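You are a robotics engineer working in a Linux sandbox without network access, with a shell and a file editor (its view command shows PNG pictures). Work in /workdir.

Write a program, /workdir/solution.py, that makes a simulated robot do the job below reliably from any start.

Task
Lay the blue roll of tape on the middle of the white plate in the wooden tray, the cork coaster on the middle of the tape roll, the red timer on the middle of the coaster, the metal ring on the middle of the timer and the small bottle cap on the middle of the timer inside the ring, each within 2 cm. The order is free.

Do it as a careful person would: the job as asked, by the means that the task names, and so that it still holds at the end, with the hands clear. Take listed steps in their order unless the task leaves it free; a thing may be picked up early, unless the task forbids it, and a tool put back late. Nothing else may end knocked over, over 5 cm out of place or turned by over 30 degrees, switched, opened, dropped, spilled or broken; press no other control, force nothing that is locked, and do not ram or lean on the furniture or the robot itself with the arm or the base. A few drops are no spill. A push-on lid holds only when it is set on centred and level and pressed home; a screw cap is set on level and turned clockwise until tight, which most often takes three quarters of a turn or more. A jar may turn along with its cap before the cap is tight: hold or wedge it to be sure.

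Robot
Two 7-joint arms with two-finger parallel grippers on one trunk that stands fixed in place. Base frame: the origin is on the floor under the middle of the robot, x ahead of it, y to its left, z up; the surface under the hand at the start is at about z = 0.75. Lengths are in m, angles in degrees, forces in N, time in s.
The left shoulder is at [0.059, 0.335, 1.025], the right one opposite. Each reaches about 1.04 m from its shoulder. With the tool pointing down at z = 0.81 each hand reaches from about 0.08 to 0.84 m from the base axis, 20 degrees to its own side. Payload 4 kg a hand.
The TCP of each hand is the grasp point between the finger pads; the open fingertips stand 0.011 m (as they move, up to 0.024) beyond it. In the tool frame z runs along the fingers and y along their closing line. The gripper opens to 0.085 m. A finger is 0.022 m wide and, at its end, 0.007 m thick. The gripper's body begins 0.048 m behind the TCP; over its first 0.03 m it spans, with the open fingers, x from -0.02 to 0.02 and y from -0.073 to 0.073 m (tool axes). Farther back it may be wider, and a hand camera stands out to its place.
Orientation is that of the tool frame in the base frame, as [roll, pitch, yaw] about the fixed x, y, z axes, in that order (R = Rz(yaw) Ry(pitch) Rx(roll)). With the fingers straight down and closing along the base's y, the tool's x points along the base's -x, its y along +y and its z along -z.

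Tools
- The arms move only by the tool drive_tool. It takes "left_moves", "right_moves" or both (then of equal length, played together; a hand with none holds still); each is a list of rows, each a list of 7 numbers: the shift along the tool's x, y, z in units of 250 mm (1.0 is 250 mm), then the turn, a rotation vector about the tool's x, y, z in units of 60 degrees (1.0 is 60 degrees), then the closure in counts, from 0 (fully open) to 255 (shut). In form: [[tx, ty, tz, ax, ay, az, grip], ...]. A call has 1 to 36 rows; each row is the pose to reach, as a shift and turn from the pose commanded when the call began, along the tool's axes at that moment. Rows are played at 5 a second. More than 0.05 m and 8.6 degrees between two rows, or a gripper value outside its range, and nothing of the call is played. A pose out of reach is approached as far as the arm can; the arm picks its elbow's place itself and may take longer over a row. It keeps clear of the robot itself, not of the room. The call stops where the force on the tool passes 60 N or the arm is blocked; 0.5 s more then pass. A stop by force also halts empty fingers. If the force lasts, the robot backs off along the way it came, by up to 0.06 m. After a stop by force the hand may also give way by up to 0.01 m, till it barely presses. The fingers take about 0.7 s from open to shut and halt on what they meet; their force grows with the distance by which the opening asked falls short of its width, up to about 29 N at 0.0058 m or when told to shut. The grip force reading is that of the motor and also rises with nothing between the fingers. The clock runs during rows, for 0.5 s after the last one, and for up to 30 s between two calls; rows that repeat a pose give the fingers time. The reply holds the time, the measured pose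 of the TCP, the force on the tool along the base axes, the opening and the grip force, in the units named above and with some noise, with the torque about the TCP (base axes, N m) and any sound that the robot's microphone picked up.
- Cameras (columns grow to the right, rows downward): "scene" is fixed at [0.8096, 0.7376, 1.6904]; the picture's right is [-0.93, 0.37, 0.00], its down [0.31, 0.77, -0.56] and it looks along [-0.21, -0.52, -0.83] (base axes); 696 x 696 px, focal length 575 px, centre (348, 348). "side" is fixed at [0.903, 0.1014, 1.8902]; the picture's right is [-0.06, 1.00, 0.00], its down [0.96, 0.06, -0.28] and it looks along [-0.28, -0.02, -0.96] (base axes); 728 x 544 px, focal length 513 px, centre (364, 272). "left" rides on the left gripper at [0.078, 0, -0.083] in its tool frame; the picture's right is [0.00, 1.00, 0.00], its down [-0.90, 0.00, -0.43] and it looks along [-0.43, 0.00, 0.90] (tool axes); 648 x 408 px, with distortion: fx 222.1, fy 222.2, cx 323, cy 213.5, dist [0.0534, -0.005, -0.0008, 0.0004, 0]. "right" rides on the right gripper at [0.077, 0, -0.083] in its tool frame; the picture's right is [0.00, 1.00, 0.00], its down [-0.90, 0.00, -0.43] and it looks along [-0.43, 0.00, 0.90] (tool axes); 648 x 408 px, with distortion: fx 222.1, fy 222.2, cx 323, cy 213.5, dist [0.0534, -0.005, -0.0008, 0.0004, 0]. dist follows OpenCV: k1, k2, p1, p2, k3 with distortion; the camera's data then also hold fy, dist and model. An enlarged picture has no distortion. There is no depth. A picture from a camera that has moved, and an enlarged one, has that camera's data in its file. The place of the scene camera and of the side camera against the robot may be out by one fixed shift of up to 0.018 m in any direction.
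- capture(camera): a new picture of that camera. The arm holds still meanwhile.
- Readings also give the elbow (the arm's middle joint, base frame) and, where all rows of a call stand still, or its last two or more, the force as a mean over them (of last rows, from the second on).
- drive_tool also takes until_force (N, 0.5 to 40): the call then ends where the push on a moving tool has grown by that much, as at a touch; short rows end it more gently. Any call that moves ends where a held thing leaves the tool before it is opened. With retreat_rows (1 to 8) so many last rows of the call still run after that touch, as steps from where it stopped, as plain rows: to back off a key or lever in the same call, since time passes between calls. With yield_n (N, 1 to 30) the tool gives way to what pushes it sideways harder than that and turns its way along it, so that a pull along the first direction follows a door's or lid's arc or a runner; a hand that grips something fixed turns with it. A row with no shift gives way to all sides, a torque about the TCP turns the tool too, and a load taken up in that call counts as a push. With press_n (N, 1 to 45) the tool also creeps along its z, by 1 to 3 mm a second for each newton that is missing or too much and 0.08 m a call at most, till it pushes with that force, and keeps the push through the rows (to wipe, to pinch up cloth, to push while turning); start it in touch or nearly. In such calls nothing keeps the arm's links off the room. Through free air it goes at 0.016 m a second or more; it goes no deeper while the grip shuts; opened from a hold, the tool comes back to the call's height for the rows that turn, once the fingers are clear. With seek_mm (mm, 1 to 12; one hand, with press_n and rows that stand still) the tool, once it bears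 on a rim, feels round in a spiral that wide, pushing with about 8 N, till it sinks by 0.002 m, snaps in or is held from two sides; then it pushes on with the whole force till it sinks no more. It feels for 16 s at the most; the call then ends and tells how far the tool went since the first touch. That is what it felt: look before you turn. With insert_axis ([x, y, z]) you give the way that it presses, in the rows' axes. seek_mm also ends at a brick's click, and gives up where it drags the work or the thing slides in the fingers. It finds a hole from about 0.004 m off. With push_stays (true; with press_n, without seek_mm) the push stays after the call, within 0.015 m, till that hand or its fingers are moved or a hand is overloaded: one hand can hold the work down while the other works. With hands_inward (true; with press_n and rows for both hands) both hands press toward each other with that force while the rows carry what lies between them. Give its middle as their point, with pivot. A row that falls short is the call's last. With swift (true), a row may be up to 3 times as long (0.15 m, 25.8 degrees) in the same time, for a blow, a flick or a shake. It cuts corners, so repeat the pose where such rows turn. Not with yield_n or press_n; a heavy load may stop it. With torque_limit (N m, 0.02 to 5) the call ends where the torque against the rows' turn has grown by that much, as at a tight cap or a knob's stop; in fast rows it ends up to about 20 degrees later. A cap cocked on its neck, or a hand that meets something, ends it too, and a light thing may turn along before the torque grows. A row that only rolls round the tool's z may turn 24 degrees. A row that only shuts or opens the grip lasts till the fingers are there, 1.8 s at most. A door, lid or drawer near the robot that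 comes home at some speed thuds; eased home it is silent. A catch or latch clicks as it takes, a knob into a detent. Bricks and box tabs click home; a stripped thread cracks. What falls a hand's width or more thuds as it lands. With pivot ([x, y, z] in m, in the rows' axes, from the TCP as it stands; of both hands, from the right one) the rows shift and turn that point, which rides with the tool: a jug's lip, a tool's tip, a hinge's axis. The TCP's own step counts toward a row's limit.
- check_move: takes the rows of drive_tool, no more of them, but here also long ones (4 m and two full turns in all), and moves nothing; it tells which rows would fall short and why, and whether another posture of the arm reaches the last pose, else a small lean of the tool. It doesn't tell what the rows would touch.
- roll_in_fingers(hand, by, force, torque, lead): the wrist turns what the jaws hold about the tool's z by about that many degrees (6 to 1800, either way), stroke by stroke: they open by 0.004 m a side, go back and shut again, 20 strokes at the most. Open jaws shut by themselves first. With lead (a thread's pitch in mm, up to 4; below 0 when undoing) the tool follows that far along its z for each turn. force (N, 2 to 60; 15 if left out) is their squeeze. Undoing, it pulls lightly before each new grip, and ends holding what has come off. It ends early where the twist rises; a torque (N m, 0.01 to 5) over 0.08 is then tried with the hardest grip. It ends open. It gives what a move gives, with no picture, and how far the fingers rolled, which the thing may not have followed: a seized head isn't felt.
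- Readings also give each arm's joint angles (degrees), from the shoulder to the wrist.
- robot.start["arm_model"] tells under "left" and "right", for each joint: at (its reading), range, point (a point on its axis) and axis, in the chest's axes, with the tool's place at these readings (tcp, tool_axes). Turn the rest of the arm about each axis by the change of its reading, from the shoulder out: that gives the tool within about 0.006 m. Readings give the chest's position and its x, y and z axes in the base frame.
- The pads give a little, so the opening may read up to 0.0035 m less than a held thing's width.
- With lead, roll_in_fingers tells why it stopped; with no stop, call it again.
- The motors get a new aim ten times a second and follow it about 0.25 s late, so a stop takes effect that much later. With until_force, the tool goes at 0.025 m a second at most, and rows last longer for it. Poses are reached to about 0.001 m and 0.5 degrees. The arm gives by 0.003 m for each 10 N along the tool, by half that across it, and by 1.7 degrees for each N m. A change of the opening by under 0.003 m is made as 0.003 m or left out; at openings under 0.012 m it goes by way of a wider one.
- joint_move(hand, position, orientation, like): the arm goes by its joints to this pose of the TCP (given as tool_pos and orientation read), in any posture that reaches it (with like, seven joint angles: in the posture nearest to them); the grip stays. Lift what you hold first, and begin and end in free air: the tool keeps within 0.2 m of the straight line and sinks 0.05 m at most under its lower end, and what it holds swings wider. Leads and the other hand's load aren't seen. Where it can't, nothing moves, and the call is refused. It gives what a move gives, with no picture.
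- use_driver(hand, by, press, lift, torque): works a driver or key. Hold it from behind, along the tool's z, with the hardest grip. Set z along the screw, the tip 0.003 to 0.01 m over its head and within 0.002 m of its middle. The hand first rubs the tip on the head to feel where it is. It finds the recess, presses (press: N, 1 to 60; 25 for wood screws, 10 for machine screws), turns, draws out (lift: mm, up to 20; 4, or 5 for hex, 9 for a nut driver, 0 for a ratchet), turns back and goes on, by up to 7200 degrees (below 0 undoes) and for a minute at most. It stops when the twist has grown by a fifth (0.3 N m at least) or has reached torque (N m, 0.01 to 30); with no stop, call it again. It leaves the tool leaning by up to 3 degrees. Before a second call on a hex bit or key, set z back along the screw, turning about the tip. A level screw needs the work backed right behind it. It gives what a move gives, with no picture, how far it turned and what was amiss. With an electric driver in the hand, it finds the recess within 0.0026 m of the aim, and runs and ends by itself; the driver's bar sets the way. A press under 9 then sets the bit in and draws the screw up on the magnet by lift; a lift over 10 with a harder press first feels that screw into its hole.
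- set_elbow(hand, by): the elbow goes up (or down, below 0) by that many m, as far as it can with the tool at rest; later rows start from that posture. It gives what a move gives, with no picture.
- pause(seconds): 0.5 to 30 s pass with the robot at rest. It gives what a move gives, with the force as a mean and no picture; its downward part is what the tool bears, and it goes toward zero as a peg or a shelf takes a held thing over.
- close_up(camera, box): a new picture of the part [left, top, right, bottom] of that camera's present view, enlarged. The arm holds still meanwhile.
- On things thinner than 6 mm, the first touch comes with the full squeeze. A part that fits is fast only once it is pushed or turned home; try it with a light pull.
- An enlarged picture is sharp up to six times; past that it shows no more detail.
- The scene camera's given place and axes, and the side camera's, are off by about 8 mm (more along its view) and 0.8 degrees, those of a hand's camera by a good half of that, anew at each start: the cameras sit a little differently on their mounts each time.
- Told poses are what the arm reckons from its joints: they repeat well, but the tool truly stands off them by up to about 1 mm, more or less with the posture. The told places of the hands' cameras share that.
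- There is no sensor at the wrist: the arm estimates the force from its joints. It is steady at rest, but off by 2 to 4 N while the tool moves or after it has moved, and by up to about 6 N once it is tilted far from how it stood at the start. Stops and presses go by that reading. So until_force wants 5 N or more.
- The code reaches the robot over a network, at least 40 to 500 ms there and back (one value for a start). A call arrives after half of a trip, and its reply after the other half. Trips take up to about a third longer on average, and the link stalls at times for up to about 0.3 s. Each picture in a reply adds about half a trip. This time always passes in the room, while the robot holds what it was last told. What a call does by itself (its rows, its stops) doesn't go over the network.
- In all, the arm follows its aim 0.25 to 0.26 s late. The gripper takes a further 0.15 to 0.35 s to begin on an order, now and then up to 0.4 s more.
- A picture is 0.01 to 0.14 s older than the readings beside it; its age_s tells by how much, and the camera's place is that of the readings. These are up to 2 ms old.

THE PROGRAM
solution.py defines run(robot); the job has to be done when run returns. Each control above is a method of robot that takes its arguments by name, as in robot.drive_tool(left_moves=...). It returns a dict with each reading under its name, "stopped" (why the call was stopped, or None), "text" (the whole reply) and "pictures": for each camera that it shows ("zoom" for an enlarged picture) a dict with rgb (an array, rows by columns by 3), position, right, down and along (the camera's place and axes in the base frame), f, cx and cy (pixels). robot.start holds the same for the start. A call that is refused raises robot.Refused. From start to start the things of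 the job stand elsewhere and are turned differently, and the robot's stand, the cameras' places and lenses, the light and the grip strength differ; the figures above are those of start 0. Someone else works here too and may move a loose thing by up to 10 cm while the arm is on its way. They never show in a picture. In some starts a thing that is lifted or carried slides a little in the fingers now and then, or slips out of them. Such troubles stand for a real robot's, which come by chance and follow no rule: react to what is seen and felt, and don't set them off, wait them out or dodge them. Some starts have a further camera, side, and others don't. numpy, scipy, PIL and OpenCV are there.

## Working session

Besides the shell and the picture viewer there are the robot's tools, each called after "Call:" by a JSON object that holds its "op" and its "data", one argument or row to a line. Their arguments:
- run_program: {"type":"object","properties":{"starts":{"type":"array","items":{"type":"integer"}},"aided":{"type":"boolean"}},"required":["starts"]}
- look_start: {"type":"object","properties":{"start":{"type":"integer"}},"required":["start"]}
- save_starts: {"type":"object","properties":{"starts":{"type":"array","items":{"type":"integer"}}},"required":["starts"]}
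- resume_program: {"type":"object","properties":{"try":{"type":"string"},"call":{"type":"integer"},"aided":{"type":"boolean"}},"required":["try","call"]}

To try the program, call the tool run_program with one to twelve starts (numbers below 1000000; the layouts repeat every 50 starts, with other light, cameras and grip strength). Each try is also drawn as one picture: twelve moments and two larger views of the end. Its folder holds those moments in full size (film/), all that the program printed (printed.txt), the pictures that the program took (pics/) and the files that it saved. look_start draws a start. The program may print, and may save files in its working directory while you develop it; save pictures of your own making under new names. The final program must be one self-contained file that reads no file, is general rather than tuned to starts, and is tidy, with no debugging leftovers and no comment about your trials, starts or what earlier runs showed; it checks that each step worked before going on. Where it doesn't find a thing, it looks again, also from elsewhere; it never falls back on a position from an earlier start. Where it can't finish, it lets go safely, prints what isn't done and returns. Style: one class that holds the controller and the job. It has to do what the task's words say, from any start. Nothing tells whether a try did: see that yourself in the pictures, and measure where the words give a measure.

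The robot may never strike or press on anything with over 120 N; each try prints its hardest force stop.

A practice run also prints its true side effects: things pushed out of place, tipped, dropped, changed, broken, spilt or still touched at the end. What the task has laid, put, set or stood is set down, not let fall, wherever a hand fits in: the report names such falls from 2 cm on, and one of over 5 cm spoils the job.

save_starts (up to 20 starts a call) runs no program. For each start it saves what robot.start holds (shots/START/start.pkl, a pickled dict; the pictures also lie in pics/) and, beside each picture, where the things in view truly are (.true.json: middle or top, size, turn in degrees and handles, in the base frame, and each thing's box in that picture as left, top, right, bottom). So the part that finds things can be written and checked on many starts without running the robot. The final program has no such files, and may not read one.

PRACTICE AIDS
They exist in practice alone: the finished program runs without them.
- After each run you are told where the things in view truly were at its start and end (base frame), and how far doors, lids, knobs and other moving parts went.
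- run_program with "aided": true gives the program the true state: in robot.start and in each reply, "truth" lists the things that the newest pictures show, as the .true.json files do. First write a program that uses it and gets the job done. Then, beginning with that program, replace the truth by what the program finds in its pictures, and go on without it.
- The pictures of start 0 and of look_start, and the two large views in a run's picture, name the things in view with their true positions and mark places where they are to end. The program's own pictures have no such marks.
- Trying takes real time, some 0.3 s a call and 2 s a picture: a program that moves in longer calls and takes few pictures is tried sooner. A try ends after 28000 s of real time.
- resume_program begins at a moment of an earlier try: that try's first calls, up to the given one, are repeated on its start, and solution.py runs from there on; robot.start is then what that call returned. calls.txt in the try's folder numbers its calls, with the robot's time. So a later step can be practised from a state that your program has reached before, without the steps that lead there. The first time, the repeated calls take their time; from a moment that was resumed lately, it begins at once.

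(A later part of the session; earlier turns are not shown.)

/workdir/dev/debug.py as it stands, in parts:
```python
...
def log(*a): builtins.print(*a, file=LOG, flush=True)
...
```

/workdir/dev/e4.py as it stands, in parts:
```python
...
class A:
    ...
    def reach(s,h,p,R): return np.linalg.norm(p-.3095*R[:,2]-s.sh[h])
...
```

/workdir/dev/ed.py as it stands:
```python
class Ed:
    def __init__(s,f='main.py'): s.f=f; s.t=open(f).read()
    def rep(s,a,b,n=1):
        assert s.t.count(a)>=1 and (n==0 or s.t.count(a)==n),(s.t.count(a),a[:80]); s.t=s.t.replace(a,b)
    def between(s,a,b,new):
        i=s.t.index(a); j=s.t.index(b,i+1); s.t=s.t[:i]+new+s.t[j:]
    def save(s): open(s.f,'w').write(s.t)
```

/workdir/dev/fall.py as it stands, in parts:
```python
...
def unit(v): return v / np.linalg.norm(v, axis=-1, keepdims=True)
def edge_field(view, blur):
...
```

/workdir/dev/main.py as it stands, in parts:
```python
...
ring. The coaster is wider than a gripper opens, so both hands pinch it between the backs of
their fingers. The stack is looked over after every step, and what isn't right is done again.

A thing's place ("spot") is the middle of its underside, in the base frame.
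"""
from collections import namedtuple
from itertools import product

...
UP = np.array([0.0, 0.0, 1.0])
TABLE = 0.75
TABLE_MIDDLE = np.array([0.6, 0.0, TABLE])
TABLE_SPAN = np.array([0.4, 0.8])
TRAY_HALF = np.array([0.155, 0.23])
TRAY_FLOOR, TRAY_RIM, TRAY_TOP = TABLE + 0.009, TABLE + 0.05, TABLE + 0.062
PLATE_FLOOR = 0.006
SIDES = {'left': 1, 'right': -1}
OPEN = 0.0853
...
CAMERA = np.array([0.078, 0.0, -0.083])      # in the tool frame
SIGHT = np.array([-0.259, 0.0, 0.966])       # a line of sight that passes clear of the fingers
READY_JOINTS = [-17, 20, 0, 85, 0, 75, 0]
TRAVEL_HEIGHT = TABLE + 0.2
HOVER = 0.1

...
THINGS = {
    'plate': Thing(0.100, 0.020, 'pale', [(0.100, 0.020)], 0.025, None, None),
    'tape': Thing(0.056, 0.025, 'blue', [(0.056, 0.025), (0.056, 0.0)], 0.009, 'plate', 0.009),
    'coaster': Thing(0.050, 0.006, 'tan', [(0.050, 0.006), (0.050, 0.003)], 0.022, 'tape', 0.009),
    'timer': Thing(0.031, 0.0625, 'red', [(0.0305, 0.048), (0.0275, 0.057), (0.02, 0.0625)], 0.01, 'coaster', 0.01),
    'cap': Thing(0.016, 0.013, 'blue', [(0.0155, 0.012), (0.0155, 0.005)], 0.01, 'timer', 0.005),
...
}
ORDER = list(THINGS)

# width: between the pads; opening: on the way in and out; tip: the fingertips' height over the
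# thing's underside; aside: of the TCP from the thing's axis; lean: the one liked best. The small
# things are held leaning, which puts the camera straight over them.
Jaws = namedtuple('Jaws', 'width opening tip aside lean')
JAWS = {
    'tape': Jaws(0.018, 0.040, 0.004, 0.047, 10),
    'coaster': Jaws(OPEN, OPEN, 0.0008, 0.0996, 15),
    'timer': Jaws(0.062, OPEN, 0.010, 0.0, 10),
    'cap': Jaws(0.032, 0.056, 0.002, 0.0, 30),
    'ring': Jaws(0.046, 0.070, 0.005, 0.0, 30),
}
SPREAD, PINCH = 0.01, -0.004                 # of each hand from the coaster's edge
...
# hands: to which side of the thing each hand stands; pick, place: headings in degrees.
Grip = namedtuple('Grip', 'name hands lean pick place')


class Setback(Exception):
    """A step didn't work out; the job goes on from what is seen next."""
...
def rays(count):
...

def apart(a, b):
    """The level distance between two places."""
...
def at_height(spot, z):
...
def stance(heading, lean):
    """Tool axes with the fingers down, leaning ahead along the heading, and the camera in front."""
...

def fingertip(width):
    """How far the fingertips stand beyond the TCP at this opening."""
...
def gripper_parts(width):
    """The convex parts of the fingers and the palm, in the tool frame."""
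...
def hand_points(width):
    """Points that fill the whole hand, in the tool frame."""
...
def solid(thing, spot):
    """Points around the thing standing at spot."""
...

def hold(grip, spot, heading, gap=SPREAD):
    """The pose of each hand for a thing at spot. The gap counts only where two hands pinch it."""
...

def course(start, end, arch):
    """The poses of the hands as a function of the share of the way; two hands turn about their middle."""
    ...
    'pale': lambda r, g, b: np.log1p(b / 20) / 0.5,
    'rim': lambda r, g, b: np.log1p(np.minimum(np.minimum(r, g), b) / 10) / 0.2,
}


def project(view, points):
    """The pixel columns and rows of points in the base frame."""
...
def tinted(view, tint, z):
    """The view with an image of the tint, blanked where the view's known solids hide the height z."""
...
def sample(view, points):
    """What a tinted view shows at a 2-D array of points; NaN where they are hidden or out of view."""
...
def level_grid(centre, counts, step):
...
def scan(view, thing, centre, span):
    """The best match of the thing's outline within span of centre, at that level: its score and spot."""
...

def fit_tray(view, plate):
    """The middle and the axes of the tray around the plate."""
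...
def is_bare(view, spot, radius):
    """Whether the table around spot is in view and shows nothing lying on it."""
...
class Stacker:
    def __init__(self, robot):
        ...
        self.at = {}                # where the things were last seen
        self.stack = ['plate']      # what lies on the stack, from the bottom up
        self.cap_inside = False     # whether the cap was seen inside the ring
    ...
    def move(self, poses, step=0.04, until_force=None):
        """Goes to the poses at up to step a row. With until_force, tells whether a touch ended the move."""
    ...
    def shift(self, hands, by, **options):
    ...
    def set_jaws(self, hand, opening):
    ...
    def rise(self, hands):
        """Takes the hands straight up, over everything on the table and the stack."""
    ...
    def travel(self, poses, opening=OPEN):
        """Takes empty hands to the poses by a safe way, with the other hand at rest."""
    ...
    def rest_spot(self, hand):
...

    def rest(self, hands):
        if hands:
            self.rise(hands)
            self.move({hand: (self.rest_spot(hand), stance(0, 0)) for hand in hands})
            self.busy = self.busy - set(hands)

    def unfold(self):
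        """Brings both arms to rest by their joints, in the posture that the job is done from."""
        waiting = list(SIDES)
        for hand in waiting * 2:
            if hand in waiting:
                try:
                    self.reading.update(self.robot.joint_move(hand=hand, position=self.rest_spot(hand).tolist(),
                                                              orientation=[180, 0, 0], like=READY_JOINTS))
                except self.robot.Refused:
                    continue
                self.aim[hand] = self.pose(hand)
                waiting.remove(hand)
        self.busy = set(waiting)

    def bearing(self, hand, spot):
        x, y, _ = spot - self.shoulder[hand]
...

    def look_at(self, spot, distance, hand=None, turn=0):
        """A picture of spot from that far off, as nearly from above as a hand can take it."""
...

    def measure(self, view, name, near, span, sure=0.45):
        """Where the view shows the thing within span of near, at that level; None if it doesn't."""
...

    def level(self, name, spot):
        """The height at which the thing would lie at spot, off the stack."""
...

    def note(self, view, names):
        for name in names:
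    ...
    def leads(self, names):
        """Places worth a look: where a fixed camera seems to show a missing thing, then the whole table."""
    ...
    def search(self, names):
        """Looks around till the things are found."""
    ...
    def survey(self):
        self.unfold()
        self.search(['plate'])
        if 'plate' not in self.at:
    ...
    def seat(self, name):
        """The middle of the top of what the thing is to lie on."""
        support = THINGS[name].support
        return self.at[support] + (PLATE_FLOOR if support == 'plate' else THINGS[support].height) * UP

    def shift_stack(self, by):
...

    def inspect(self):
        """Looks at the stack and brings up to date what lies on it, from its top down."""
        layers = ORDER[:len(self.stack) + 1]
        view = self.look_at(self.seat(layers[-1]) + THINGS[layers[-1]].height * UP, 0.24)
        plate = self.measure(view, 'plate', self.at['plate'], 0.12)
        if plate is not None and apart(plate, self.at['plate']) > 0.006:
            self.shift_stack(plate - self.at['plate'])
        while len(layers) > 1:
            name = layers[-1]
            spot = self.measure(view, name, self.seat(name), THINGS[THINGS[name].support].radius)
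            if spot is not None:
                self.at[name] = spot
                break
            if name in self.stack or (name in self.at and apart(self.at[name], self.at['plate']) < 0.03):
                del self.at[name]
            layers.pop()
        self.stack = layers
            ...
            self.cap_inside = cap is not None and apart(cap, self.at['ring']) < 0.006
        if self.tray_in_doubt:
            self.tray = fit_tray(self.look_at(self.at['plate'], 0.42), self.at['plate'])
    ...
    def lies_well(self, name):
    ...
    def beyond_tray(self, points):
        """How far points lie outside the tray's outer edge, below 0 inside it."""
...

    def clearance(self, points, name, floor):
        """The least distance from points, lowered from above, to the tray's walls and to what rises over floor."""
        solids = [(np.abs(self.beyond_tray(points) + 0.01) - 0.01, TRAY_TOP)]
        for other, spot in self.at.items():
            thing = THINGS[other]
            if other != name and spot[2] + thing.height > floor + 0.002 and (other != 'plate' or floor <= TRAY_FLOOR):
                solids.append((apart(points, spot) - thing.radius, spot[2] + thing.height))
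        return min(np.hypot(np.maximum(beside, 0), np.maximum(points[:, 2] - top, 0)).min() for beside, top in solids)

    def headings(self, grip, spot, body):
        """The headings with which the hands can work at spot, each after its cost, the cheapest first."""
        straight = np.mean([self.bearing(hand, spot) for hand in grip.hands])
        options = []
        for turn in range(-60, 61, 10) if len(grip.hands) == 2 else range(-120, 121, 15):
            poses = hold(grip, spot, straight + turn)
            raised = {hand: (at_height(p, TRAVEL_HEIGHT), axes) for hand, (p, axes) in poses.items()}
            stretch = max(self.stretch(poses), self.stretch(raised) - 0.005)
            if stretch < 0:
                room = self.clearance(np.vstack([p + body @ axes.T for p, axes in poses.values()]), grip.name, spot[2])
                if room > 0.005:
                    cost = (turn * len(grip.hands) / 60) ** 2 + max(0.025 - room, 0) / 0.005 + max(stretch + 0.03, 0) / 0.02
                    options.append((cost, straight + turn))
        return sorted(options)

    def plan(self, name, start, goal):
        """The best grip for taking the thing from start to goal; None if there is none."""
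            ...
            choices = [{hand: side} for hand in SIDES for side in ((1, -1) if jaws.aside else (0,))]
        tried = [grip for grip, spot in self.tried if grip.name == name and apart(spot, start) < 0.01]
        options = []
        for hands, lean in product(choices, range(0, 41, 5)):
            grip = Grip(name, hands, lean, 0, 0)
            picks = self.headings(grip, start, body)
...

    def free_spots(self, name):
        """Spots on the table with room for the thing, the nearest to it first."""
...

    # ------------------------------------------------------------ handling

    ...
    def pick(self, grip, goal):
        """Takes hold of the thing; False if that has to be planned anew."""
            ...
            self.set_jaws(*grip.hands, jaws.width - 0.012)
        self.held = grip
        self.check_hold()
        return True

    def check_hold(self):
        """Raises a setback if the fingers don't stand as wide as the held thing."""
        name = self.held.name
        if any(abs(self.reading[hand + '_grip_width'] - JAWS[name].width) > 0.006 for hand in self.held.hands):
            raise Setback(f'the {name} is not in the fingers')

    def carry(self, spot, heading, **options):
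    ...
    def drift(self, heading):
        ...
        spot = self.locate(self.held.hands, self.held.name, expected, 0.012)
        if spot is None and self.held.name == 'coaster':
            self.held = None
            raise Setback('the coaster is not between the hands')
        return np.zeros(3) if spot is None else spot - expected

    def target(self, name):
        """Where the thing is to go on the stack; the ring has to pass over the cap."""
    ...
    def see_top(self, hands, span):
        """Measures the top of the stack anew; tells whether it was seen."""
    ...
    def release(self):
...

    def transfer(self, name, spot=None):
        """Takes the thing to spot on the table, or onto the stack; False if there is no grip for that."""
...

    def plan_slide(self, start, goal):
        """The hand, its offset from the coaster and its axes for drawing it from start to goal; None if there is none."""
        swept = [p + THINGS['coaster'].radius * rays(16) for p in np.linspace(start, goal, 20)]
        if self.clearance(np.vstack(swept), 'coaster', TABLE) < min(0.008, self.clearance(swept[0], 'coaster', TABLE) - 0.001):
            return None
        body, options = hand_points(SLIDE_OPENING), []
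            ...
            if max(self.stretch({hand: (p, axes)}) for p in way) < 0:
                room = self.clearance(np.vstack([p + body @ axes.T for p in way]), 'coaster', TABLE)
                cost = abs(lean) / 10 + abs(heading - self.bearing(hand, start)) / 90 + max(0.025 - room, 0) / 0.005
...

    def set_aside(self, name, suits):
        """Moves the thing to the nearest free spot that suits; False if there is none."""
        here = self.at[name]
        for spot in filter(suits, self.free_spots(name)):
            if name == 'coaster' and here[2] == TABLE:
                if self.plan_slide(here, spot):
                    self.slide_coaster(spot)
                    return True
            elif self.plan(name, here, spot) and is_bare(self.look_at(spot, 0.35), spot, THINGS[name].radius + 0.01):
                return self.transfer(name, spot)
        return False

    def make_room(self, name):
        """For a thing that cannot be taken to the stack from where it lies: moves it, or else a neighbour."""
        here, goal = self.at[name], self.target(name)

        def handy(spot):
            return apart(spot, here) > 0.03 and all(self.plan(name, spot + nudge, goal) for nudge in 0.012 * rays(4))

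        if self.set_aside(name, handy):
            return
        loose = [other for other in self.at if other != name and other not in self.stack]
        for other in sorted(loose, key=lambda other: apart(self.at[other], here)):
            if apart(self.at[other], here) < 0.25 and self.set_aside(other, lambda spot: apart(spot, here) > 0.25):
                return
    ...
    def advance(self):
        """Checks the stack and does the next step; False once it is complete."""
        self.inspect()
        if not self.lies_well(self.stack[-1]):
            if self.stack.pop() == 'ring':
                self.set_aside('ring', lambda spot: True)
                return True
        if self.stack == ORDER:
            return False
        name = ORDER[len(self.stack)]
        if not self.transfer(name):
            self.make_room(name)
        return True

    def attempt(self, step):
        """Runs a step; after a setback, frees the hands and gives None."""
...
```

View /workdir/dev/m.png

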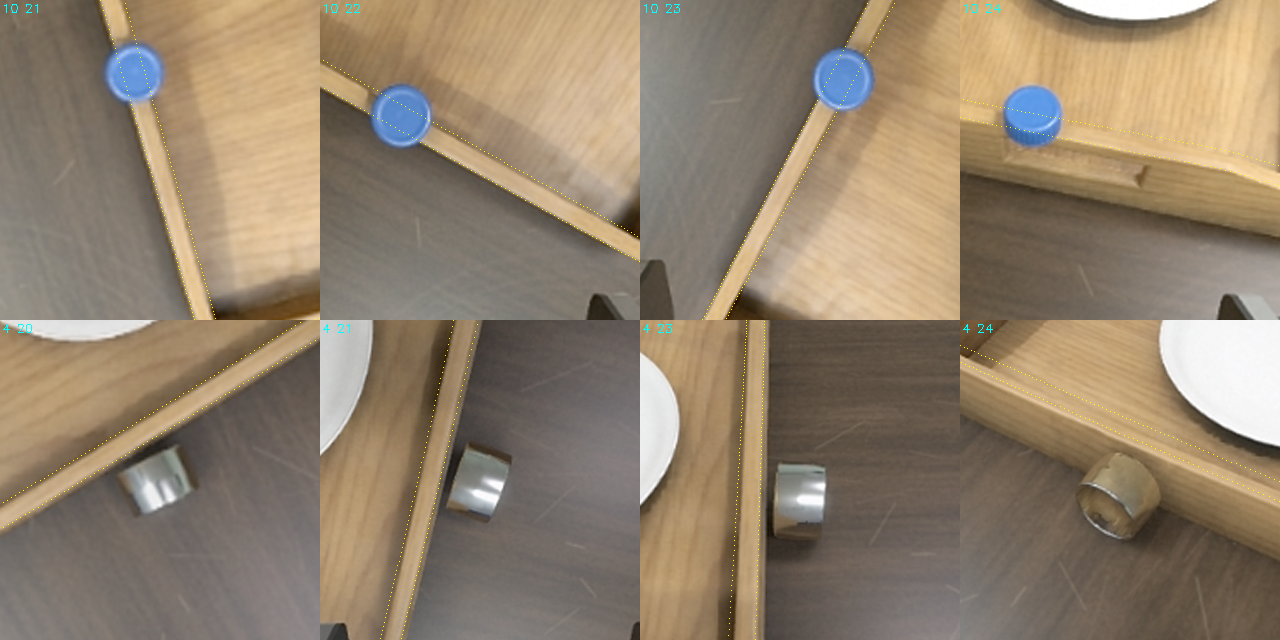

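```bash
cd /workdir/dev; cp main.py main_v1.py; python3 - <<'E'
from ed import Ed
e=Ed()
e.rep('''their fingers. The stack is looked over after every step, and what isn't right is done again.
''','''their fingers. The stack is looked over after every step, and what isn't right is done again.
A thing that has slipped is sought from several sides and stood on the table, however it fell.
''')
e.rep("from itertools import product","from itertools import chain, product")
e.rep("TRAY_HALF = np.array([0.155, 0.23])\n","TRAY_HALF, TRAY_WALL = np.array([0.155, 0.23]), 0.012\n")
e.rep("TABLE + 0.009, TABLE + 0.05, TABLE + 0.062","TABLE + 0.009, TABLE + 0.046, TABLE + 0.062")
e.rep("TRAVEL_HEIGHT = TABLE + 0.2\n","TRAVEL_HEIGHT, LOOK_HEIGHT = TABLE + 0.2, TABLE + 0.17\n")
e.rep('''ORDER = list(THINGS)
''','''ORDER = list(THINGS)

# How a thing looks from any side. edges: (radius, height, 1 if on the outer wall, which way the end
# there faces) of the circles that show as edges, the outer wall's ends first; core: circles in the tint.
Look = namedtuple('Look', 'edges tint core')
LOOKS = {
    'tape': Look([(0.056, 0, 1, -1), (0.056, 0.025, 1, 1), (0.04, 0, 0, -1), (0.04, 0.025, 0, 1)],
                 'blue', [(0.048, 0), (0.048, 0.025)]),
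    'timer': Look([(0.03, 0, 1, -1), (0.031, 0.048, 1, 1), (0.031, 0.034, 1, 0)], 'red', [(0.022, 0.057)]),
    'cap': Look([(0.016, 0, 1, -1), (0.016, 0.013, 1, 1)], 'blue', [(0.01, 0.0065)]),
    'ring': Look([(0.0225, 0, 1, -1), (0.0225, 0.028, 1, 1)], 'shine', [(0.0215, 0), (0.0215, 0.014), (0.0215, 0.028)]),
}
''')
e.rep('''Grip = namedtuple('Grip', 'name hands lean pick place')
''','''Grip = namedtuple('Grip', 'name hands width lean pick place')
# A grip on a thing that lies any way. way: along which the hand comes in; landing: the hand's lean
# and the TCP's offset from the thing's spot, at heading 0, for setting it down.
Clasp = namedtuple('Clasp', 'name hands width opening pose way landing')
''')
e.rep('''def apart(a, b):''','''def unit(vectors):
    return vectors / np.linalg.norm(vectors, axis=-1, keepdims=True)


def apart(a, b):''')
e.rep('''def fingertip(width):''','''def heading_of(axes):
    return np.degrees(np.arctan2(axes[0, 1], -axes[1, 1]))


def fingertip(width):''')
e.rep('''def hold(grip, spot''','''def half_height(thing, axis):
    """How far the thing reaches below or above its middle when its axis points that way."""
    return thing.radius * np.hypot(axis[0], axis[1]) + thing.height / 2 * abs(axis[2])


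def hold(grip, spot''')
e.rep('''def course(start''','''def closing_lines(name, middle, axis):
    """Where the pads can meet a thing that lies any way: the point, the closing line and the width."""
    jaws, across = JAWS[name], Rotation.align_vectors([axis], [UP])[0].apply(rays(24))
    sides = (1, -1) if jaws.aside else (0,)
    lines = [(middle + side * jaws.aside * line, line, jaws.width) for line in across for side in sides]
    if not jaws.aside:
        lines += [(middle, line, THINGS[name].height) for line in (axis, -axis)]
    return [entry for entry in lines if abs(entry[1][2]) < 0.65]


def margin(body):
    """The room that points of the hand need, which grows from the fingertips back."""
    return 0.001 + 0.08 * (body[:, 2].max() - body[:, 2])


def best_landing(name, middle, axis, body):
    """How to set down a thing whose middle and axis are given in the tool frame: a cost and the landing.

    It has to end upright or settle so by itself; failing that, it is laid on its side for another go.
    """
    thing, options = THINGS[name], [(np.inf, None)]
    for lean in range(-40, 61, 5):
        axes = stance(0, lean)
        upward = axes[2] @ axis
        tilt = np.degrees(np.arccos(np.clip(upward if name == 'timer' else abs(upward), -1, 1)))
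        offset = half_height(thing, axes @ axis) * UP - axes @ middle
        if (offset[2] + body @ axes[2] > margin(body)).all():
            if tilt < 0.65 * np.degrees(np.arctan2(thing.radius, thing.height / 2)):
                options.append((tilt / 12, (lean, offset)))
            elif abs(tilt - 90) < 8:
                options.append((8 + abs(lean) / 30, (lean, offset)))
    return min(options, key=lambda option: option[0])


def course(start''')
e.rep('''/ 10) / 0.2,
}''','''/ 10) / 0.2,
    'shine': lambda r, g, b: (4 * np.minimum(np.minimum(r, g), b) - 2 * np.maximum(r, b)) / g.mean() - 1.2,
}''')
e.rep('''def fit_tray(view''','''def edge_field(view):
    """An image of a tinted view's edges: along each, a unit vector at twice the angle across it."""
    shade = cv2.GaussianBlur(np.log(view['rgb'].astype(np.float32) + 12), (0, 0), 0.7)
    field = ((cv2.Sobel(shade, -1, 1, 0) + 1j * cv2.Sobel(shade, -1, 0, 1)) ** 2).sum(axis=2)
    field /= cv2.dilate(np.abs(field), np.ones((5, 5))) + 0.06
    return np.dstack([field.real, field.imag]) + 0 * view['image'][..., None]


def likeness(view, field, name, middles, axes):
    """For many guesses at how a thing lies: how well its edges match the view's, and how well its tint does."""
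    thing, look, ways = THINGS[name], LOOKS[name], rays(16)
    sight = unit(view['position'] - middles)
    side = unit(np.cross(axes, sight))
    frames = np.stack([np.cross(side, axes), side, axes], axis=1)
    spots = (middles - thing.height / 2 * axes)[:, None]
    facing = frames @ sight[..., None]

    radius, height = look.edges[1][:2]
    flanks = np.array([(0, y, z) for y in (-radius, radius) for z in np.array([1, 3, 5]) * height / 6])
    points = spots + np.vstack([r * ways + h * UP for r, h, _, _ in look.edges] + [flanks]) @ frames
    steps = np.vstack([r * np.cross(UP, ways) * np.pi / 8 for r, *_ in look.edges] + [[height / 3 * UP] * 6]) @ frames
    shown = [np.maximum(wall * facing[:, 0] * ways[:, 0], end * facing[:, 2]) > 0 for _, _, wall, end in look.edges]
    across, down = np.subtract(project(view, points + 0.1 * steps), project(view, points))
    weight = np.hypot(across, down) * np.hstack(shown + [np.ones((len(middles), 6))])
    angle, seen = 2 * np.arctan2(down, across), sample(dict(view, image=field), points)
    match = -weight * (seen[..., 0] * np.cos(angle) + seen[..., 1] * np.sin(angle))
    edges = np.nansum(match, axis=1) / np.maximum((weight * np.isfinite(match)).sum(axis=1), 0.7 * weight.sum(axis=1))

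    core = spots + np.vstack([r * rays(12) + h * UP for r, h in look.core]) @ frames
    topmost = np.exp(4 * (core[..., 2] - spots[..., 2]) / thing.radius)
    return edges, np.average(np.nan_to_num(np.clip(sample(view, core), 0, 1)), axis=1, weights=topmost)


def seek(views, name, near, span):
    """The best match of a thing that lies any way within span of near: its score, its middle and its axis.

    Breeds guesses from the best ones so far, with ever less scatter and on ever sharper edges.
    """
    views = [tinted(view, LOOKS[name].tint, TABLE) for view in views]
    fields, chance = [edge_field(view) for view in views], np.random.default_rng(0)
    count = int(np.clip(np.prod(span) / 1.5e-8, 20000, 150000))
    middles, axes = near + chance.uniform(-1, 1, (count, 3)) * span, unit(chance.normal(size=(count, 3)))
    for scatter, kept in zip(np.geomspace(0.005, 0.0004, 12), np.geomspace(count / 60, 20, 12).astype(int)):
        blur = max(scatter / 0.002, 0.5)
        blurred = [cv2.GaussianBlur(field, (0, 0), blur) * float(np.hypot(1, blur)) for field in fields]
        edges, tint = np.hstack([
            np.mean([likeness(view, field, name, middles[k:k + 4000], axes[k:k + 4000])
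                     for view, field in zip(views, blurred)], axis=0) for k in range(0, len(middles), 4000)])
        scores = (edges + 0.2) * np.minimum(2.5 * tint, 1) - 0.2
        parents = np.tile(np.argsort(-scores)[:kept], 10)
        shifts, turns = chance.normal(size=(2, len(parents), 3)) * scatter * (np.arange(len(parents)) >= kept)[:, None]
        middles, axes = middles[parents] + shifts, unit(axes[parents] + turns / THINGS[name].radius)
    return scores.max(), middles[0], axes[0]


def fit_tray(view''')
e.rep('''        self.stack = ['plate']      #''','''        self.lost = {}              # where the missing ones were last known to be
        self.stack = ['plate']      #''')
e.between('''    def rest(self, hands):''','''    def bearing(''','''    def rest(self, hands):
        if hands:
            self.rise(hands)
            self.move({hand: (self.rest_spot(hand), stance(0, 0)) for hand in hands})
            self.busy = self.busy - set(hands)
            for hand in list(hands):
                if np.abs(self.reading[hand + '_joint angles'][0:3:2]).max() > 70:
                    self.unwind(hand)

    def unwind(self, hand):
        """Brings the arm to rest by its joints, in the posture that the job is done from; tells whether it could."""
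        try:
            self.reading.update(self.robot.joint_move(hand=hand, position=self.rest_spot(hand).tolist(),
                                                      orientation=[180, 0, 0], like=READY_JOINTS))
        except self.robot.Refused:
            return False
        self.aim[hand] = self.pose(hand)
        return True

''')
e.rep("        self.unfold()\n","        hindered = [hand for hand in SIDES if not self.unwind(hand)]\n        self.busy = {hand for hand in hindered if not self.unwind(hand)}\n")
e.between('''    def look_at(''','''    def measure(''','''    def look_at(self, spot, distance, hand=None, turn=0, slant=0):
        """A picture of spot from that far off, with a turn and a slant as near to those asked as a hand can get."""
        hands = [hand] if hand else sorted(SIDES, key=lambda h: apart(spot, self.shoulder[h]) - 0.15 * (h in self.busy))
        leans = sorted(range(-20, 65, 5), key=lambda lean: abs(lean - 15 - slant))
        for hand, share, lean in product(hands, (1, 0.5, 0), leans):
            axes = stance(self.bearing(hand, spot) + share * turn, lean)
            position = spot - axes @ (CAMERA + distance * SIGHT)
            low, high = (at_height(position, max(position[2], z)) for z in (LOOK_HEIGHT, TRAVEL_HEIGHT))
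            if max(self.stretch({hand: (p, axes)}) for p in (low, high)) < -0.01:
                self.travel({hand: (low, axes)})
                return self.view(hand)
        raise Setback('a place cannot be looked at')

''')
e.between('''    def level(''','''    def note(''','''    def floor(self, points):
        """The height of the table, the tray's floor or the plate under points."""
        outward, plate = apart(points, self.at['plate']), THINGS['plate']
        on_plate = TRAY_FLOOR + np.interp(outward, [0.058, plate.radius], [PLATE_FLOOR, plate.height])
        return np.where(outward < plate.radius, on_plate, np.where(self.beyond_tray(points) < 0, TRAY_FLOOR, TABLE))

    def level(self, name, spot):
        """The height at which the thing would lie at spot, off the stack."""
        return TRAY_FLOOR if name == 'plate' else float(self.floor(spot + THINGS[name].radius / 2 * rays(8)).max())

    def without_others(self, view, name):
        """The view with the other things, but for the plate, among its known solids."""
        others = [solid(THINGS[other], spot) for other, spot in self.at.items() if other not in (name, 'plate')]
        return dict(view, hidden=view['hidden'] + others)

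    def spy(self, view, name):
        """Where the view shows a thing that lies flat: at its last place, or anywhere nearby."""
        if name in self.at and (spot := self.measure(view, name, self.at[name], 0.012, sure=0.55)) is not None:
            return spot
        view = self.without_others(view, name)
        low = np.maximum(view['position'][:2] - 0.35, TABLE_MIDDLE[:2] - TABLE_SPAN)
        high = np.minimum(view['position'][:2] + 0.35, TABLE_MIDDLE[:2] + TABLE_SPAN)
        score, spot = scan(view, THINGS[name], at_height((low + high) / 2, TABLE + 0.005), (high - low) / 2)
        if score < 0.5:
            return None
        return self.measure(view, name, at_height(spot, self.level(name, spot)), 0.025, sure=0.7)

    def sight(self, name, near, spans=(0.17, 0.025)):
        """The middle and the axis of a thing that lies any way around near; None if it isn't there.

        The axis of a thing that lies flat on the table, the tray's floor or the plate is UP itself.
        """
        thing = THINGS[name]
        for span in spans:
            views = [self.without_others(self.look_at(at_height(near, TABLE + 0.04), 0.24 + span / 2, None, *angles), name)
                     for angles in ((-60, 25), (60, 25), (0, 0))]
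            score, near, axis = seek(views, name, at_height(near, TABLE + 0.065), np.array([span, span, 0.065]))
            if score < 0.36 - span / 2:
                return None
        flat = self.measure(views[-1], name, at_height(near, self.level(name, near)), 0.012, sure=0.7)
        if flat is not None and abs(near[2] + half_height(thing, axis) - flat[2] - thing.height) < 0.011:
            return flat + thing.height / 2 * UP, UP
        return near, axis if name == 'timer' or axis[2] > 0 else -axis

    def lose(self, name, near):
        """Forgets where the thing is, but for a place to begin the search."""
        self.at.pop(name, None)
        self.lost[name] = near
        self.stack = [layer for layer in self.stack if layer != name]

''')
e.between('''    def inspect(''','''        if self.tray_in_doubt:''','''    def inspect(self):
        """Looks at the stack and brings up to date what lies on it, from its top down."""
        view = self.look_at(self.at[self.stack[-1]] + (THINGS[self.stack[-1]].height + 0.02) * UP, 0.22)
        plate = self.measure(view, 'plate', self.at['plate'], 0.12)
        if plate is not None and apart(plate, self.at['plate']) > 0.006:
            self.shift_stack(plate - self.at['plate'])
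        for name in self.stack[:0:-1]:
            spot = self.measure(view, name, self.seat(name), THINGS[THINGS[name].support].radius)
            if spot is not None:
                self.at[name] = spot
                break
            self.lose(name, self.at[name])
        if 'ring' in self.stack:
            cap = self.measure(view, 'cap', self.at['cap'], 0.012)
            self.cap_inside = cap is not None and apart(cap, self.at['ring']) < 0.006
''')
e.between('''    def clearance(''','''    def headings(''','''    def clearance(self, points, name, floor):
        """The distances from points, lowered from above, to the tray's walls and to what rises over floor."""
        across = np.abs((points - self.tray[0]) @ self.tray[1][:, 0])
        solids = [(np.abs(self.beyond_tray(points) + TRAY_WALL / 2) - TRAY_WALL / 2,
                   np.interp(across, [0.08, TRAY_HALF[0] - TRAY_WALL], [TRAY_TOP, TRAY_RIM]))]
        for other, spot in self.at.items():
            thing = THINGS[other]
            if other != name and spot[2] + thing.height > floor + 0.002 and (other != 'plate' or floor <= TRAY_FLOOR):
                solids.append((apart(points, spot) - thing.radius, spot[2] + thing.height))
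        return np.min([np.hypot(np.maximum(beside, 0), np.maximum(points[:, 2] - top, 0)) for beside, top in solids], axis=0)

    def room(self, poses, body, name, floor):
        """The least clearance of hands in these poses."""
        return self.clearance(np.vstack([p + body @ axes.T for p, axes in poses]), name, floor).min()

    def strain(self, poses):
        """By how much these poses, or those at travel height over them, are out of reach."""
        raised = {hand: (at_height(p, max(p[2], TRAVEL_HEIGHT)), axes) for hand, (p, axes) in poses.items()}
        return max(self.stretch(poses), self.stretch(raised) - 0.005)

''')
e.rep('''            raised = {hand: (at_height(p, TRAVEL_HEIGHT), axes) for hand, (p, axes) in poses.items()}
            stretch = max(self.stretch(poses), self.stretch(raised) - 0.005)
            if stretch < 0:
                room = self.clearance(np.vstack([p + body @ axes.T for p, axes in poses.values()]), grip.name, spot[2])
                if room > 0.005:
                    cost = (turn * len(grip.hands) / 60) ** 2 + max(0.025 - room, 0) / 0.005 + max(stretch + 0.03, 0) / 0.02
                    options.append((cost, straight + turn))
''','''            if (strain := self.strain(poses)) < 0 and (room := self.room(poses.values(), body, grip.name, spot[2])) > 0.005:
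                cost = (turn * len(grip.hands) / 60) ** 2 + max(0.025 - room, 0) / 0.005 + max(strain + 0.03, 0) / 0.02
                options.append((cost, straight + turn))
''')
e.rep("tried = [grip for grip, spot in self.tried if grip.name == name and apart(spot, start) < 0.01]","tried = self.tried_at(start, name, Grip)")
e.rep('''    def plan(self, name''','''    def tried_at(self, spot, name, kind):
        return [old for old, place in self.tried if old.name == name and isinstance(old, kind) and apart(place, spot) < 0.01]

    def plan(self, name''')
e.rep("grip = Grip(name, hands, lean, 0, 0)","grip = Grip(name, hands, jaws.width, lean, 0, 0)")
e.between('''    def free_spots(''','''    # ------------------------------------------------------------ handling''','''    def plan_clasp(self, name, middle, axis):
        """The best clasp on a thing that lies any way; None if there is none."""
        options, tried = [], self.tried_at(middle, name, Clasp)
        way = axis if JAWS[name].aside else UP
        for point, line, width in closing_lines(name, middle, axis):
            opening, down = min(width + 0.022, OPEN), unit(line[2] * line - UP)
            body = np.vstack([hand_points(opening), *gripper_parts(width)])
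            for lean, depth in product(range(-40, 61, 10), (0.008, 0.003, -0.001)):
                axes = np.column_stack([np.cross(line, down), line, down]) @ stance(0, 0).T @ stance(0, lean)
                position = point + (depth - fingertip(width)) * axes[:, 2]
                points = position + body @ axes.T
                if way @ axes[:, 2] > -0.5 - JAWS[name].aside * 5 or (points[:, 2] - self.floor(points) < margin(body)).any():
                    continue
                room = (self.clearance(points, name, TABLE + 0.001 if name == 'plate' else TRAY_FLOOR + 1e-6) - margin(body)).min()
                if room < 0:
                    continue
                cost, landing = best_landing(name, (middle - position) @ axes, axis @ axes, body)
                cost += max(0.012 - room, 0) / 0.004 + (0.008 - depth) / 0.005 + abs(lean - 10) / 60 + 2 * abs(line[2])
                cost += 3 * sum(old.pose[1][:, 1] @ line > 0.9 for old in tried)
                for hand in SIDES:
                    turn = (heading_of(axes) - self.bearing(hand, middle) + 180) % 360 - 180
                    if landing and abs(turn) < 125 and (strain := self.strain({hand: (position, axes)})) < 0:
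                        awkward = (turn / 90) ** 2 + max(strain + 0.03, 0) / 0.02 + max(-SIDES[hand] * middle[1], 0) / 0.1
                        options.append((cost + awkward, Clasp(name, [hand], width, opening, (position, axes), way, landing)))
        return min(options, key=lambda option: option[0])[1] if options else None

    def landing_pose(self, clasp, spot):
        """The pose in which the clasped thing is set down on spot, with the least turn; None if there is none."""
        (hand,), (lean, offset), now = clasp.hands, clasp.landing, heading_of(clasp.pose[1])
        for heading in sorted(self.bearing(hand, spot) + np.arange(-90, 91, 15), key=lambda heading: abs(heading - now)):
            axes = stance(heading, lean)
            pose = spot + axes @ stance(0, lean).T @ offset, axes
            if self.strain({hand: pose}) < -0.01 and self.room([pose], hand_points(OPEN), clasp.name, TABLE) > 0.015:
                return pose if abs(heading - now) < 160 else None
        return None

    def free_spots(self, name, near):
        """Spots on the table with room for the thing, the nearest first."""
        known = cv2.convexHull(np.float32([point[:2] for point in self.ground]))
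        spots = level_grid(TABLE_MIDDLE, (TABLE_SPAN / 0.03).astype(int), 0.03).reshape(-1, 3)
        edge, gap = THINGS[name].radius * rays(16), 0.02 if name == 'coaster' else 0.04
        for spot in spots[np.argsort(apart(spots, near))]:
            on_table = cv2.pointPolygonTest(known, spot[:2].tolist(), True) > 0.025 and self.beyond_tray(spot) > 0
            if on_table and self.clearance(spot + edge, name, TABLE).min() > gap:
                yield spot

    def is_handy(self, name, spot):
        """Whether the thing could be taken to the stack from anywhere close around spot."""
        goal = self.at['plate'] + sum(self.seat_height(layer) for layer in ORDER[1:min(ORDER.index(name), 4) + 1]) * UP
        return all(self.plan(name, spot + nudge, goal) for nudge in 0.012 * rays(4))

''')
e.rep('''        support = THINGS[name].support
        return self.at[support] + (PLATE_FLOOR if support == 'plate' else THINGS[support].height) * UP
''','''        return at_height(self.at[THINGS[name].support], stack_level(name))
''')
e.rep('''        goal = self.at['plate'] + sum(self.seat_height(layer) for layer in ORDER[1:min(ORDER.index(name), 4) + 1]) * UP
''','''        goal = at_height(self.at['plate'], stack_level(name))
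''')
e.rep('''def half_height(''','''def stack_level(name):
    """The height of the thing's underside on the stack."""
    support = THINGS[name].support
    return TRAY_FLOOR + PLATE_FLOOR if support == 'plate' else stack_level(support) + THINGS[support].height


def half_height(''')
e.rep("            del self.at[name]\n        return moved","            self.lose(name, self.at[name])\n        return moved")
e.rep('''        self.held = grip
        self.check_hold()
        return True
''','''        self.take(grip)
        return True

    def take(self, grip):
        self.held = grip
        self.stack = [layer for layer in self.stack if layer != grip.name]
        self.check_hold()
''')
e.rep('''        name = self.held.name
        if any(abs(self.reading[hand + '_grip_width'] - JAWS[name].width) > 0.006 for hand in self.held.hands):
            raise Setback(f'the {name} is not in the fingers')
''','''        if any(abs(self.reading[hand + '_grip_width'] - self.held.width) > 0.006 for hand in self.held.hands):
            raise Setback(f'the {self.held.name} is not in the fingers')
''')
e.rep('''        if spot is None and self.held.name == 'coaster':
            self.held = None
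''','''        if spot is None and self.held.name == 'coaster':
            self.held = None
            self.lose('coaster', expected)
''')
e.between('''    def transfer(''','''    def plan_slide(''','''    def transfer(self, name):
        """Lays the thing on the stack; False if there is no grip for that."""
        for _ in range(8):
            if name not in self.at:
                self.find(name)
            goal = self.target(name)
            grip = self.plan(name, self.at[name], goal)
            if grip is None:
                return False
            if self.pick(grip, goal):
                break
        else:
            raise Setback(f'the {name} could not be gripped')
        try:
            self.bring(goal - 0.07 * stance(grip.place, 0)[:, 0], grip.place, grip.pick)
            if not self.see_top(grip.hands, 0.12):
                raise Setback(f'the {self.stack[-1]} is not where it was')
            self.bring(self.target(name), grip.place, grip.place)
            self.set_down(grip.place)
        except Setback:
            self.put_back()
            raise
        self.stack.append(name)
        return True

    def put_back(self):
        """After a setback, returns a thing that is still held to where it came from."""
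        if self.held:
            self.check_hold()
            origin = self.at[self.held.name]
            self.bring(origin, self.held.pick, heading_of(self.aim[next(iter(self.held.hands))][1]))
            self.set_down(self.held.pick, origin)

    def let_go(self):
        """Frees the hands wherever they are: lowers what they still hold till it touches, opens and rises."""
        if self.held:
            hands = self.held.hands
            here = np.mean([self.aim[hand][0] for hand in hands], axis=0)
            self.lose(self.held.name, here)
            if all(self.reading[hand + '_grip_width'] > self.held.width - 0.006 for hand in hands):
                self.shift(hands, (TABLE - here[2]) * UP, step=0.005, until_force=6)
            self.release()
        if self.busy:
            self.rise(self.busy)

    def relocate(self, name, middle, axis, suits):
        """Takes a thing, however it lies, to the nearest free spot that suits; False if there is no way."""
        clasp = self.plan_clasp(name, middle, axis)
        for spot in self.free_spots(name, middle) if clasp else ():
            landing = self.landing_pose(clasp, spot)
            if landing and suits(spot) and is_bare(self.look_at(spot, 0.3), spot, THINGS[name].radius + 0.01):
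                break
        else:
            return False
        (hand,), (position, axes) = clasp.hands, clasp.pose
        self.tried.append((clasp, middle))
        self.travel({hand: (position + 0.035 * clasp.way + (HOVER - 0.035) * UP, axes)}, clasp.opening)
        if self.move({hand: (position + 0.035 * clasp.way, axes)}, step=0.01, until_force=8) or \\
                self.move({hand: (position, axes)}, step=0.003, until_force=7):
            self.shift([hand], 0.002 * clasp.way)
        if np.linalg.norm(self.aim[hand][0] - position) > 0.012:
            self.shift([hand], 0.02 * clasp.way)
            raise Setback(f'something is in the way to the {name}')
        self.set_jaws(hand, clasp.width - 0.012)
        self.take(clasp)
        cruise = max(self.cruise(middle), self.cruise(spot))
        self.shift([hand], max(cruise - middle[2] + half_height(THINGS[name], axis), 0.02) * UP, step=0.015)
        for lift in (cruise - TABLE, 0.02):
            self.move({hand: (landing[0] + lift * UP, landing[1])}, step=0.02)
        self.move({hand: (landing[0] - 0.015 * UP, landing[1])}, step=0.001, until_force=5)
        self.release()
        self.at[name] = spot
        return True

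    def find(self, name):
        """Looks for a missing thing, first where it was lost, and stands it on the table unless it lies flat."""
        if name not in LOOKS:
            self.search([name])
        for near in chain([self.lost[name]] if name in self.lost else [], self.leads([name])) if name in LOOKS else ():
            if (pose := self.sight(name, near)) is not None:
                middle, axis = pose
                self.lost[name] = middle
                if axis is UP:
                    self.at[name] = middle - THINGS[name].height / 2 * UP
                elif not self.relocate(name, middle, axis, lambda spot: self.is_handy(name, spot)):
                    raise Setback(f'there is no way to grip the {name} as it lies')
                break
        if name not in self.at:
            raise Setback(f'the {name} was not found')

''')
e.rep('''        if self.clearance(np.vstack(swept), 'coaster', TABLE) < min(0.008, self.clearance(swept[0], 'coaster', TABLE) - 0.001):
''','''        gaps = [self.clearance(edge, 'coaster', TABLE).min() for edge in swept]
        if min(gaps) < min(0.008, gaps[0] - 0.001):
''')
e.rep("room = self.clearance(np.vstack([p + body @ axes.T for p in way]), 'coaster', TABLE)","room = self.room([(p, axes) for p in way], body, 'coaster', TABLE)")
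e.between('''    def set_aside(''','''        loose = [''','''    def set_aside(self, name, suits):
        """Moves a thing that lies flat to the nearest free spot that suits; False if there is no way."""
        here = self.at[name]
        if name != 'coaster':
            seen = self.sight(name, here, spans=[0.025])
            if seen is None:
                self.lose(name, here)
            return seen is None or self.relocate(name, *seen, suits)
        for spot in filter(suits, self.free_spots(name, here) if here[2] == TABLE else ()):
            if self.plan_slide(here, spot):
                self.slide_coaster(spot)
                return True
        return False

    def make_room(self, name):
        """For a thing that cannot be taken to the stack from where it lies: moves it, or else a neighbour."""
        here = self.at[name]
        if self.set_aside(name, lambda spot: apart(spot, here) > 0.03 and self.is_handy(name, spot)):
            return
''')
e.rep("self.set_aside(other, lambda spot: apart(spot, here) > 0.25)","self.set_aside(\n                    other, lambda spot: apart(spot, here) > 0.25 and self.is_handy(other, spot))")
e.between('''        self.inspect()
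        if not self.lies_well''','''    def attempt(''','''        self.inspect()
        name = self.stack[-1]
        if self.lies_well(name):
            if self.stack == ORDER:
                return False
            name = ORDER[len(self.stack)]
        if name == self.stack[-1] == 'ring' or not self.transfer(name):
            self.make_room(name)
        return True

''')
e.save()
E
python3 -c "import main"; grep -n "plan_clasp" -A3 main.py | head -5; cat plantest.py | head -60; cat common.py
```

```text
804:    def plan_clasp(self, name, middle, axis):
805-        """The best clasp on a thing that lies any way; None if there is none."""
806-        options, tried = [], self.tried_at(middle, name, Clasp)
807-        way = axis if JAWS[name].aside else UP
--
import sys,time; from common import *
import main; from main import *
np.set_printoptions(precision=3,suppress=True,linewidth=170)
N={'tape':'masking tape','coaster':'coaster','timer':'kitchen timer','cap':'lid','ring':'napkin ring','plate':'side plate_top'}
class R: pass
def world(s):
    d,T=load(s); r=R(); r.start=d; k=Stacker(r)
    for n in N:
        t=T[N[n]]; k.at[n]=at_height(t.get('centre',t.get('top')),TRAY_FLOOR if n=='plate' else TABLE)
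    k.tray=(at_height(k.at['plate'],TRAY_RIM),np.eye(3)); middle,axes=k.tray
    k.ground=[middle + axes[:, :2] @ (TRAY_HALF * corner) for corner in product((-1, 1), repeat=2)]
    for name, spot in k.at.items(): k.ground.extend(spot + THINGS[name].radius * rays(12))
    return k
if __name__=='__main__':
  for s in starts():
    k=world(s); out=[]
    for n in ORDER[1:]:
        t0=time.time(); g=k.plan(n,k.at[n],k.target(n))
        if g is None:
            k.slide_coaster=lambda spot: (out.append(f'SLIDE {k.at["coaster"][:2]}->{spot[:2]}'),k.at.update(coaster=spot),True)[-1]
            k.look_at=lambda *a:None; main.is_bare=lambda *a:True
            k.transfer=lambda m,spot: (out.append(f'ASIDE {m} {k.at[m][:2]}->{spot[:2]}'),k.at.update({m:spot}),True)[-1]
            try:
                for _ in range(3):
                    k.make_room(n); g=k.plan(n,k.at[n],k.target(n))
                    if g: break
            except Setback as e: out.append('FAIL '+str(e))
            out.append('%.0fs'%(time.time()-t0))
        out.append(f"{n[:2]}:"+(''.join(h[0] for h in g.hands)+f" {g.lean} {g.pick:.0f}>{g.place:.0f}" if g else 'NONE'))
        k.at[n]=k.target(n); k.stack.append(n)
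    print(s,' | '.join(out),flush=True)
import pickle, json, glob, os, numpy as np
def load(s):
    d=pickle.load(open(f'/workdir/shots/{s}/start.pkl','rb'))
    T={}
    for f in glob.glob(f'/workdir/shots/{s}/pics/*.true.json'):
        cam=os.path.basename(f).split('_')[1].split('.')[0]
        for t in json.load(open(f))['things']:
            key=t['name']+('_top' if 'top' in t else '')
            T.setdefault(key,dict(t)).setdefault('boxes',{})
            if 'box' in t: T[key]['boxes'][cam]=t['box']
    return d,T
def starts():
    return sorted(int(os.path.basename(p)) for p in glob.glob('/workdir/shots/*'))
```

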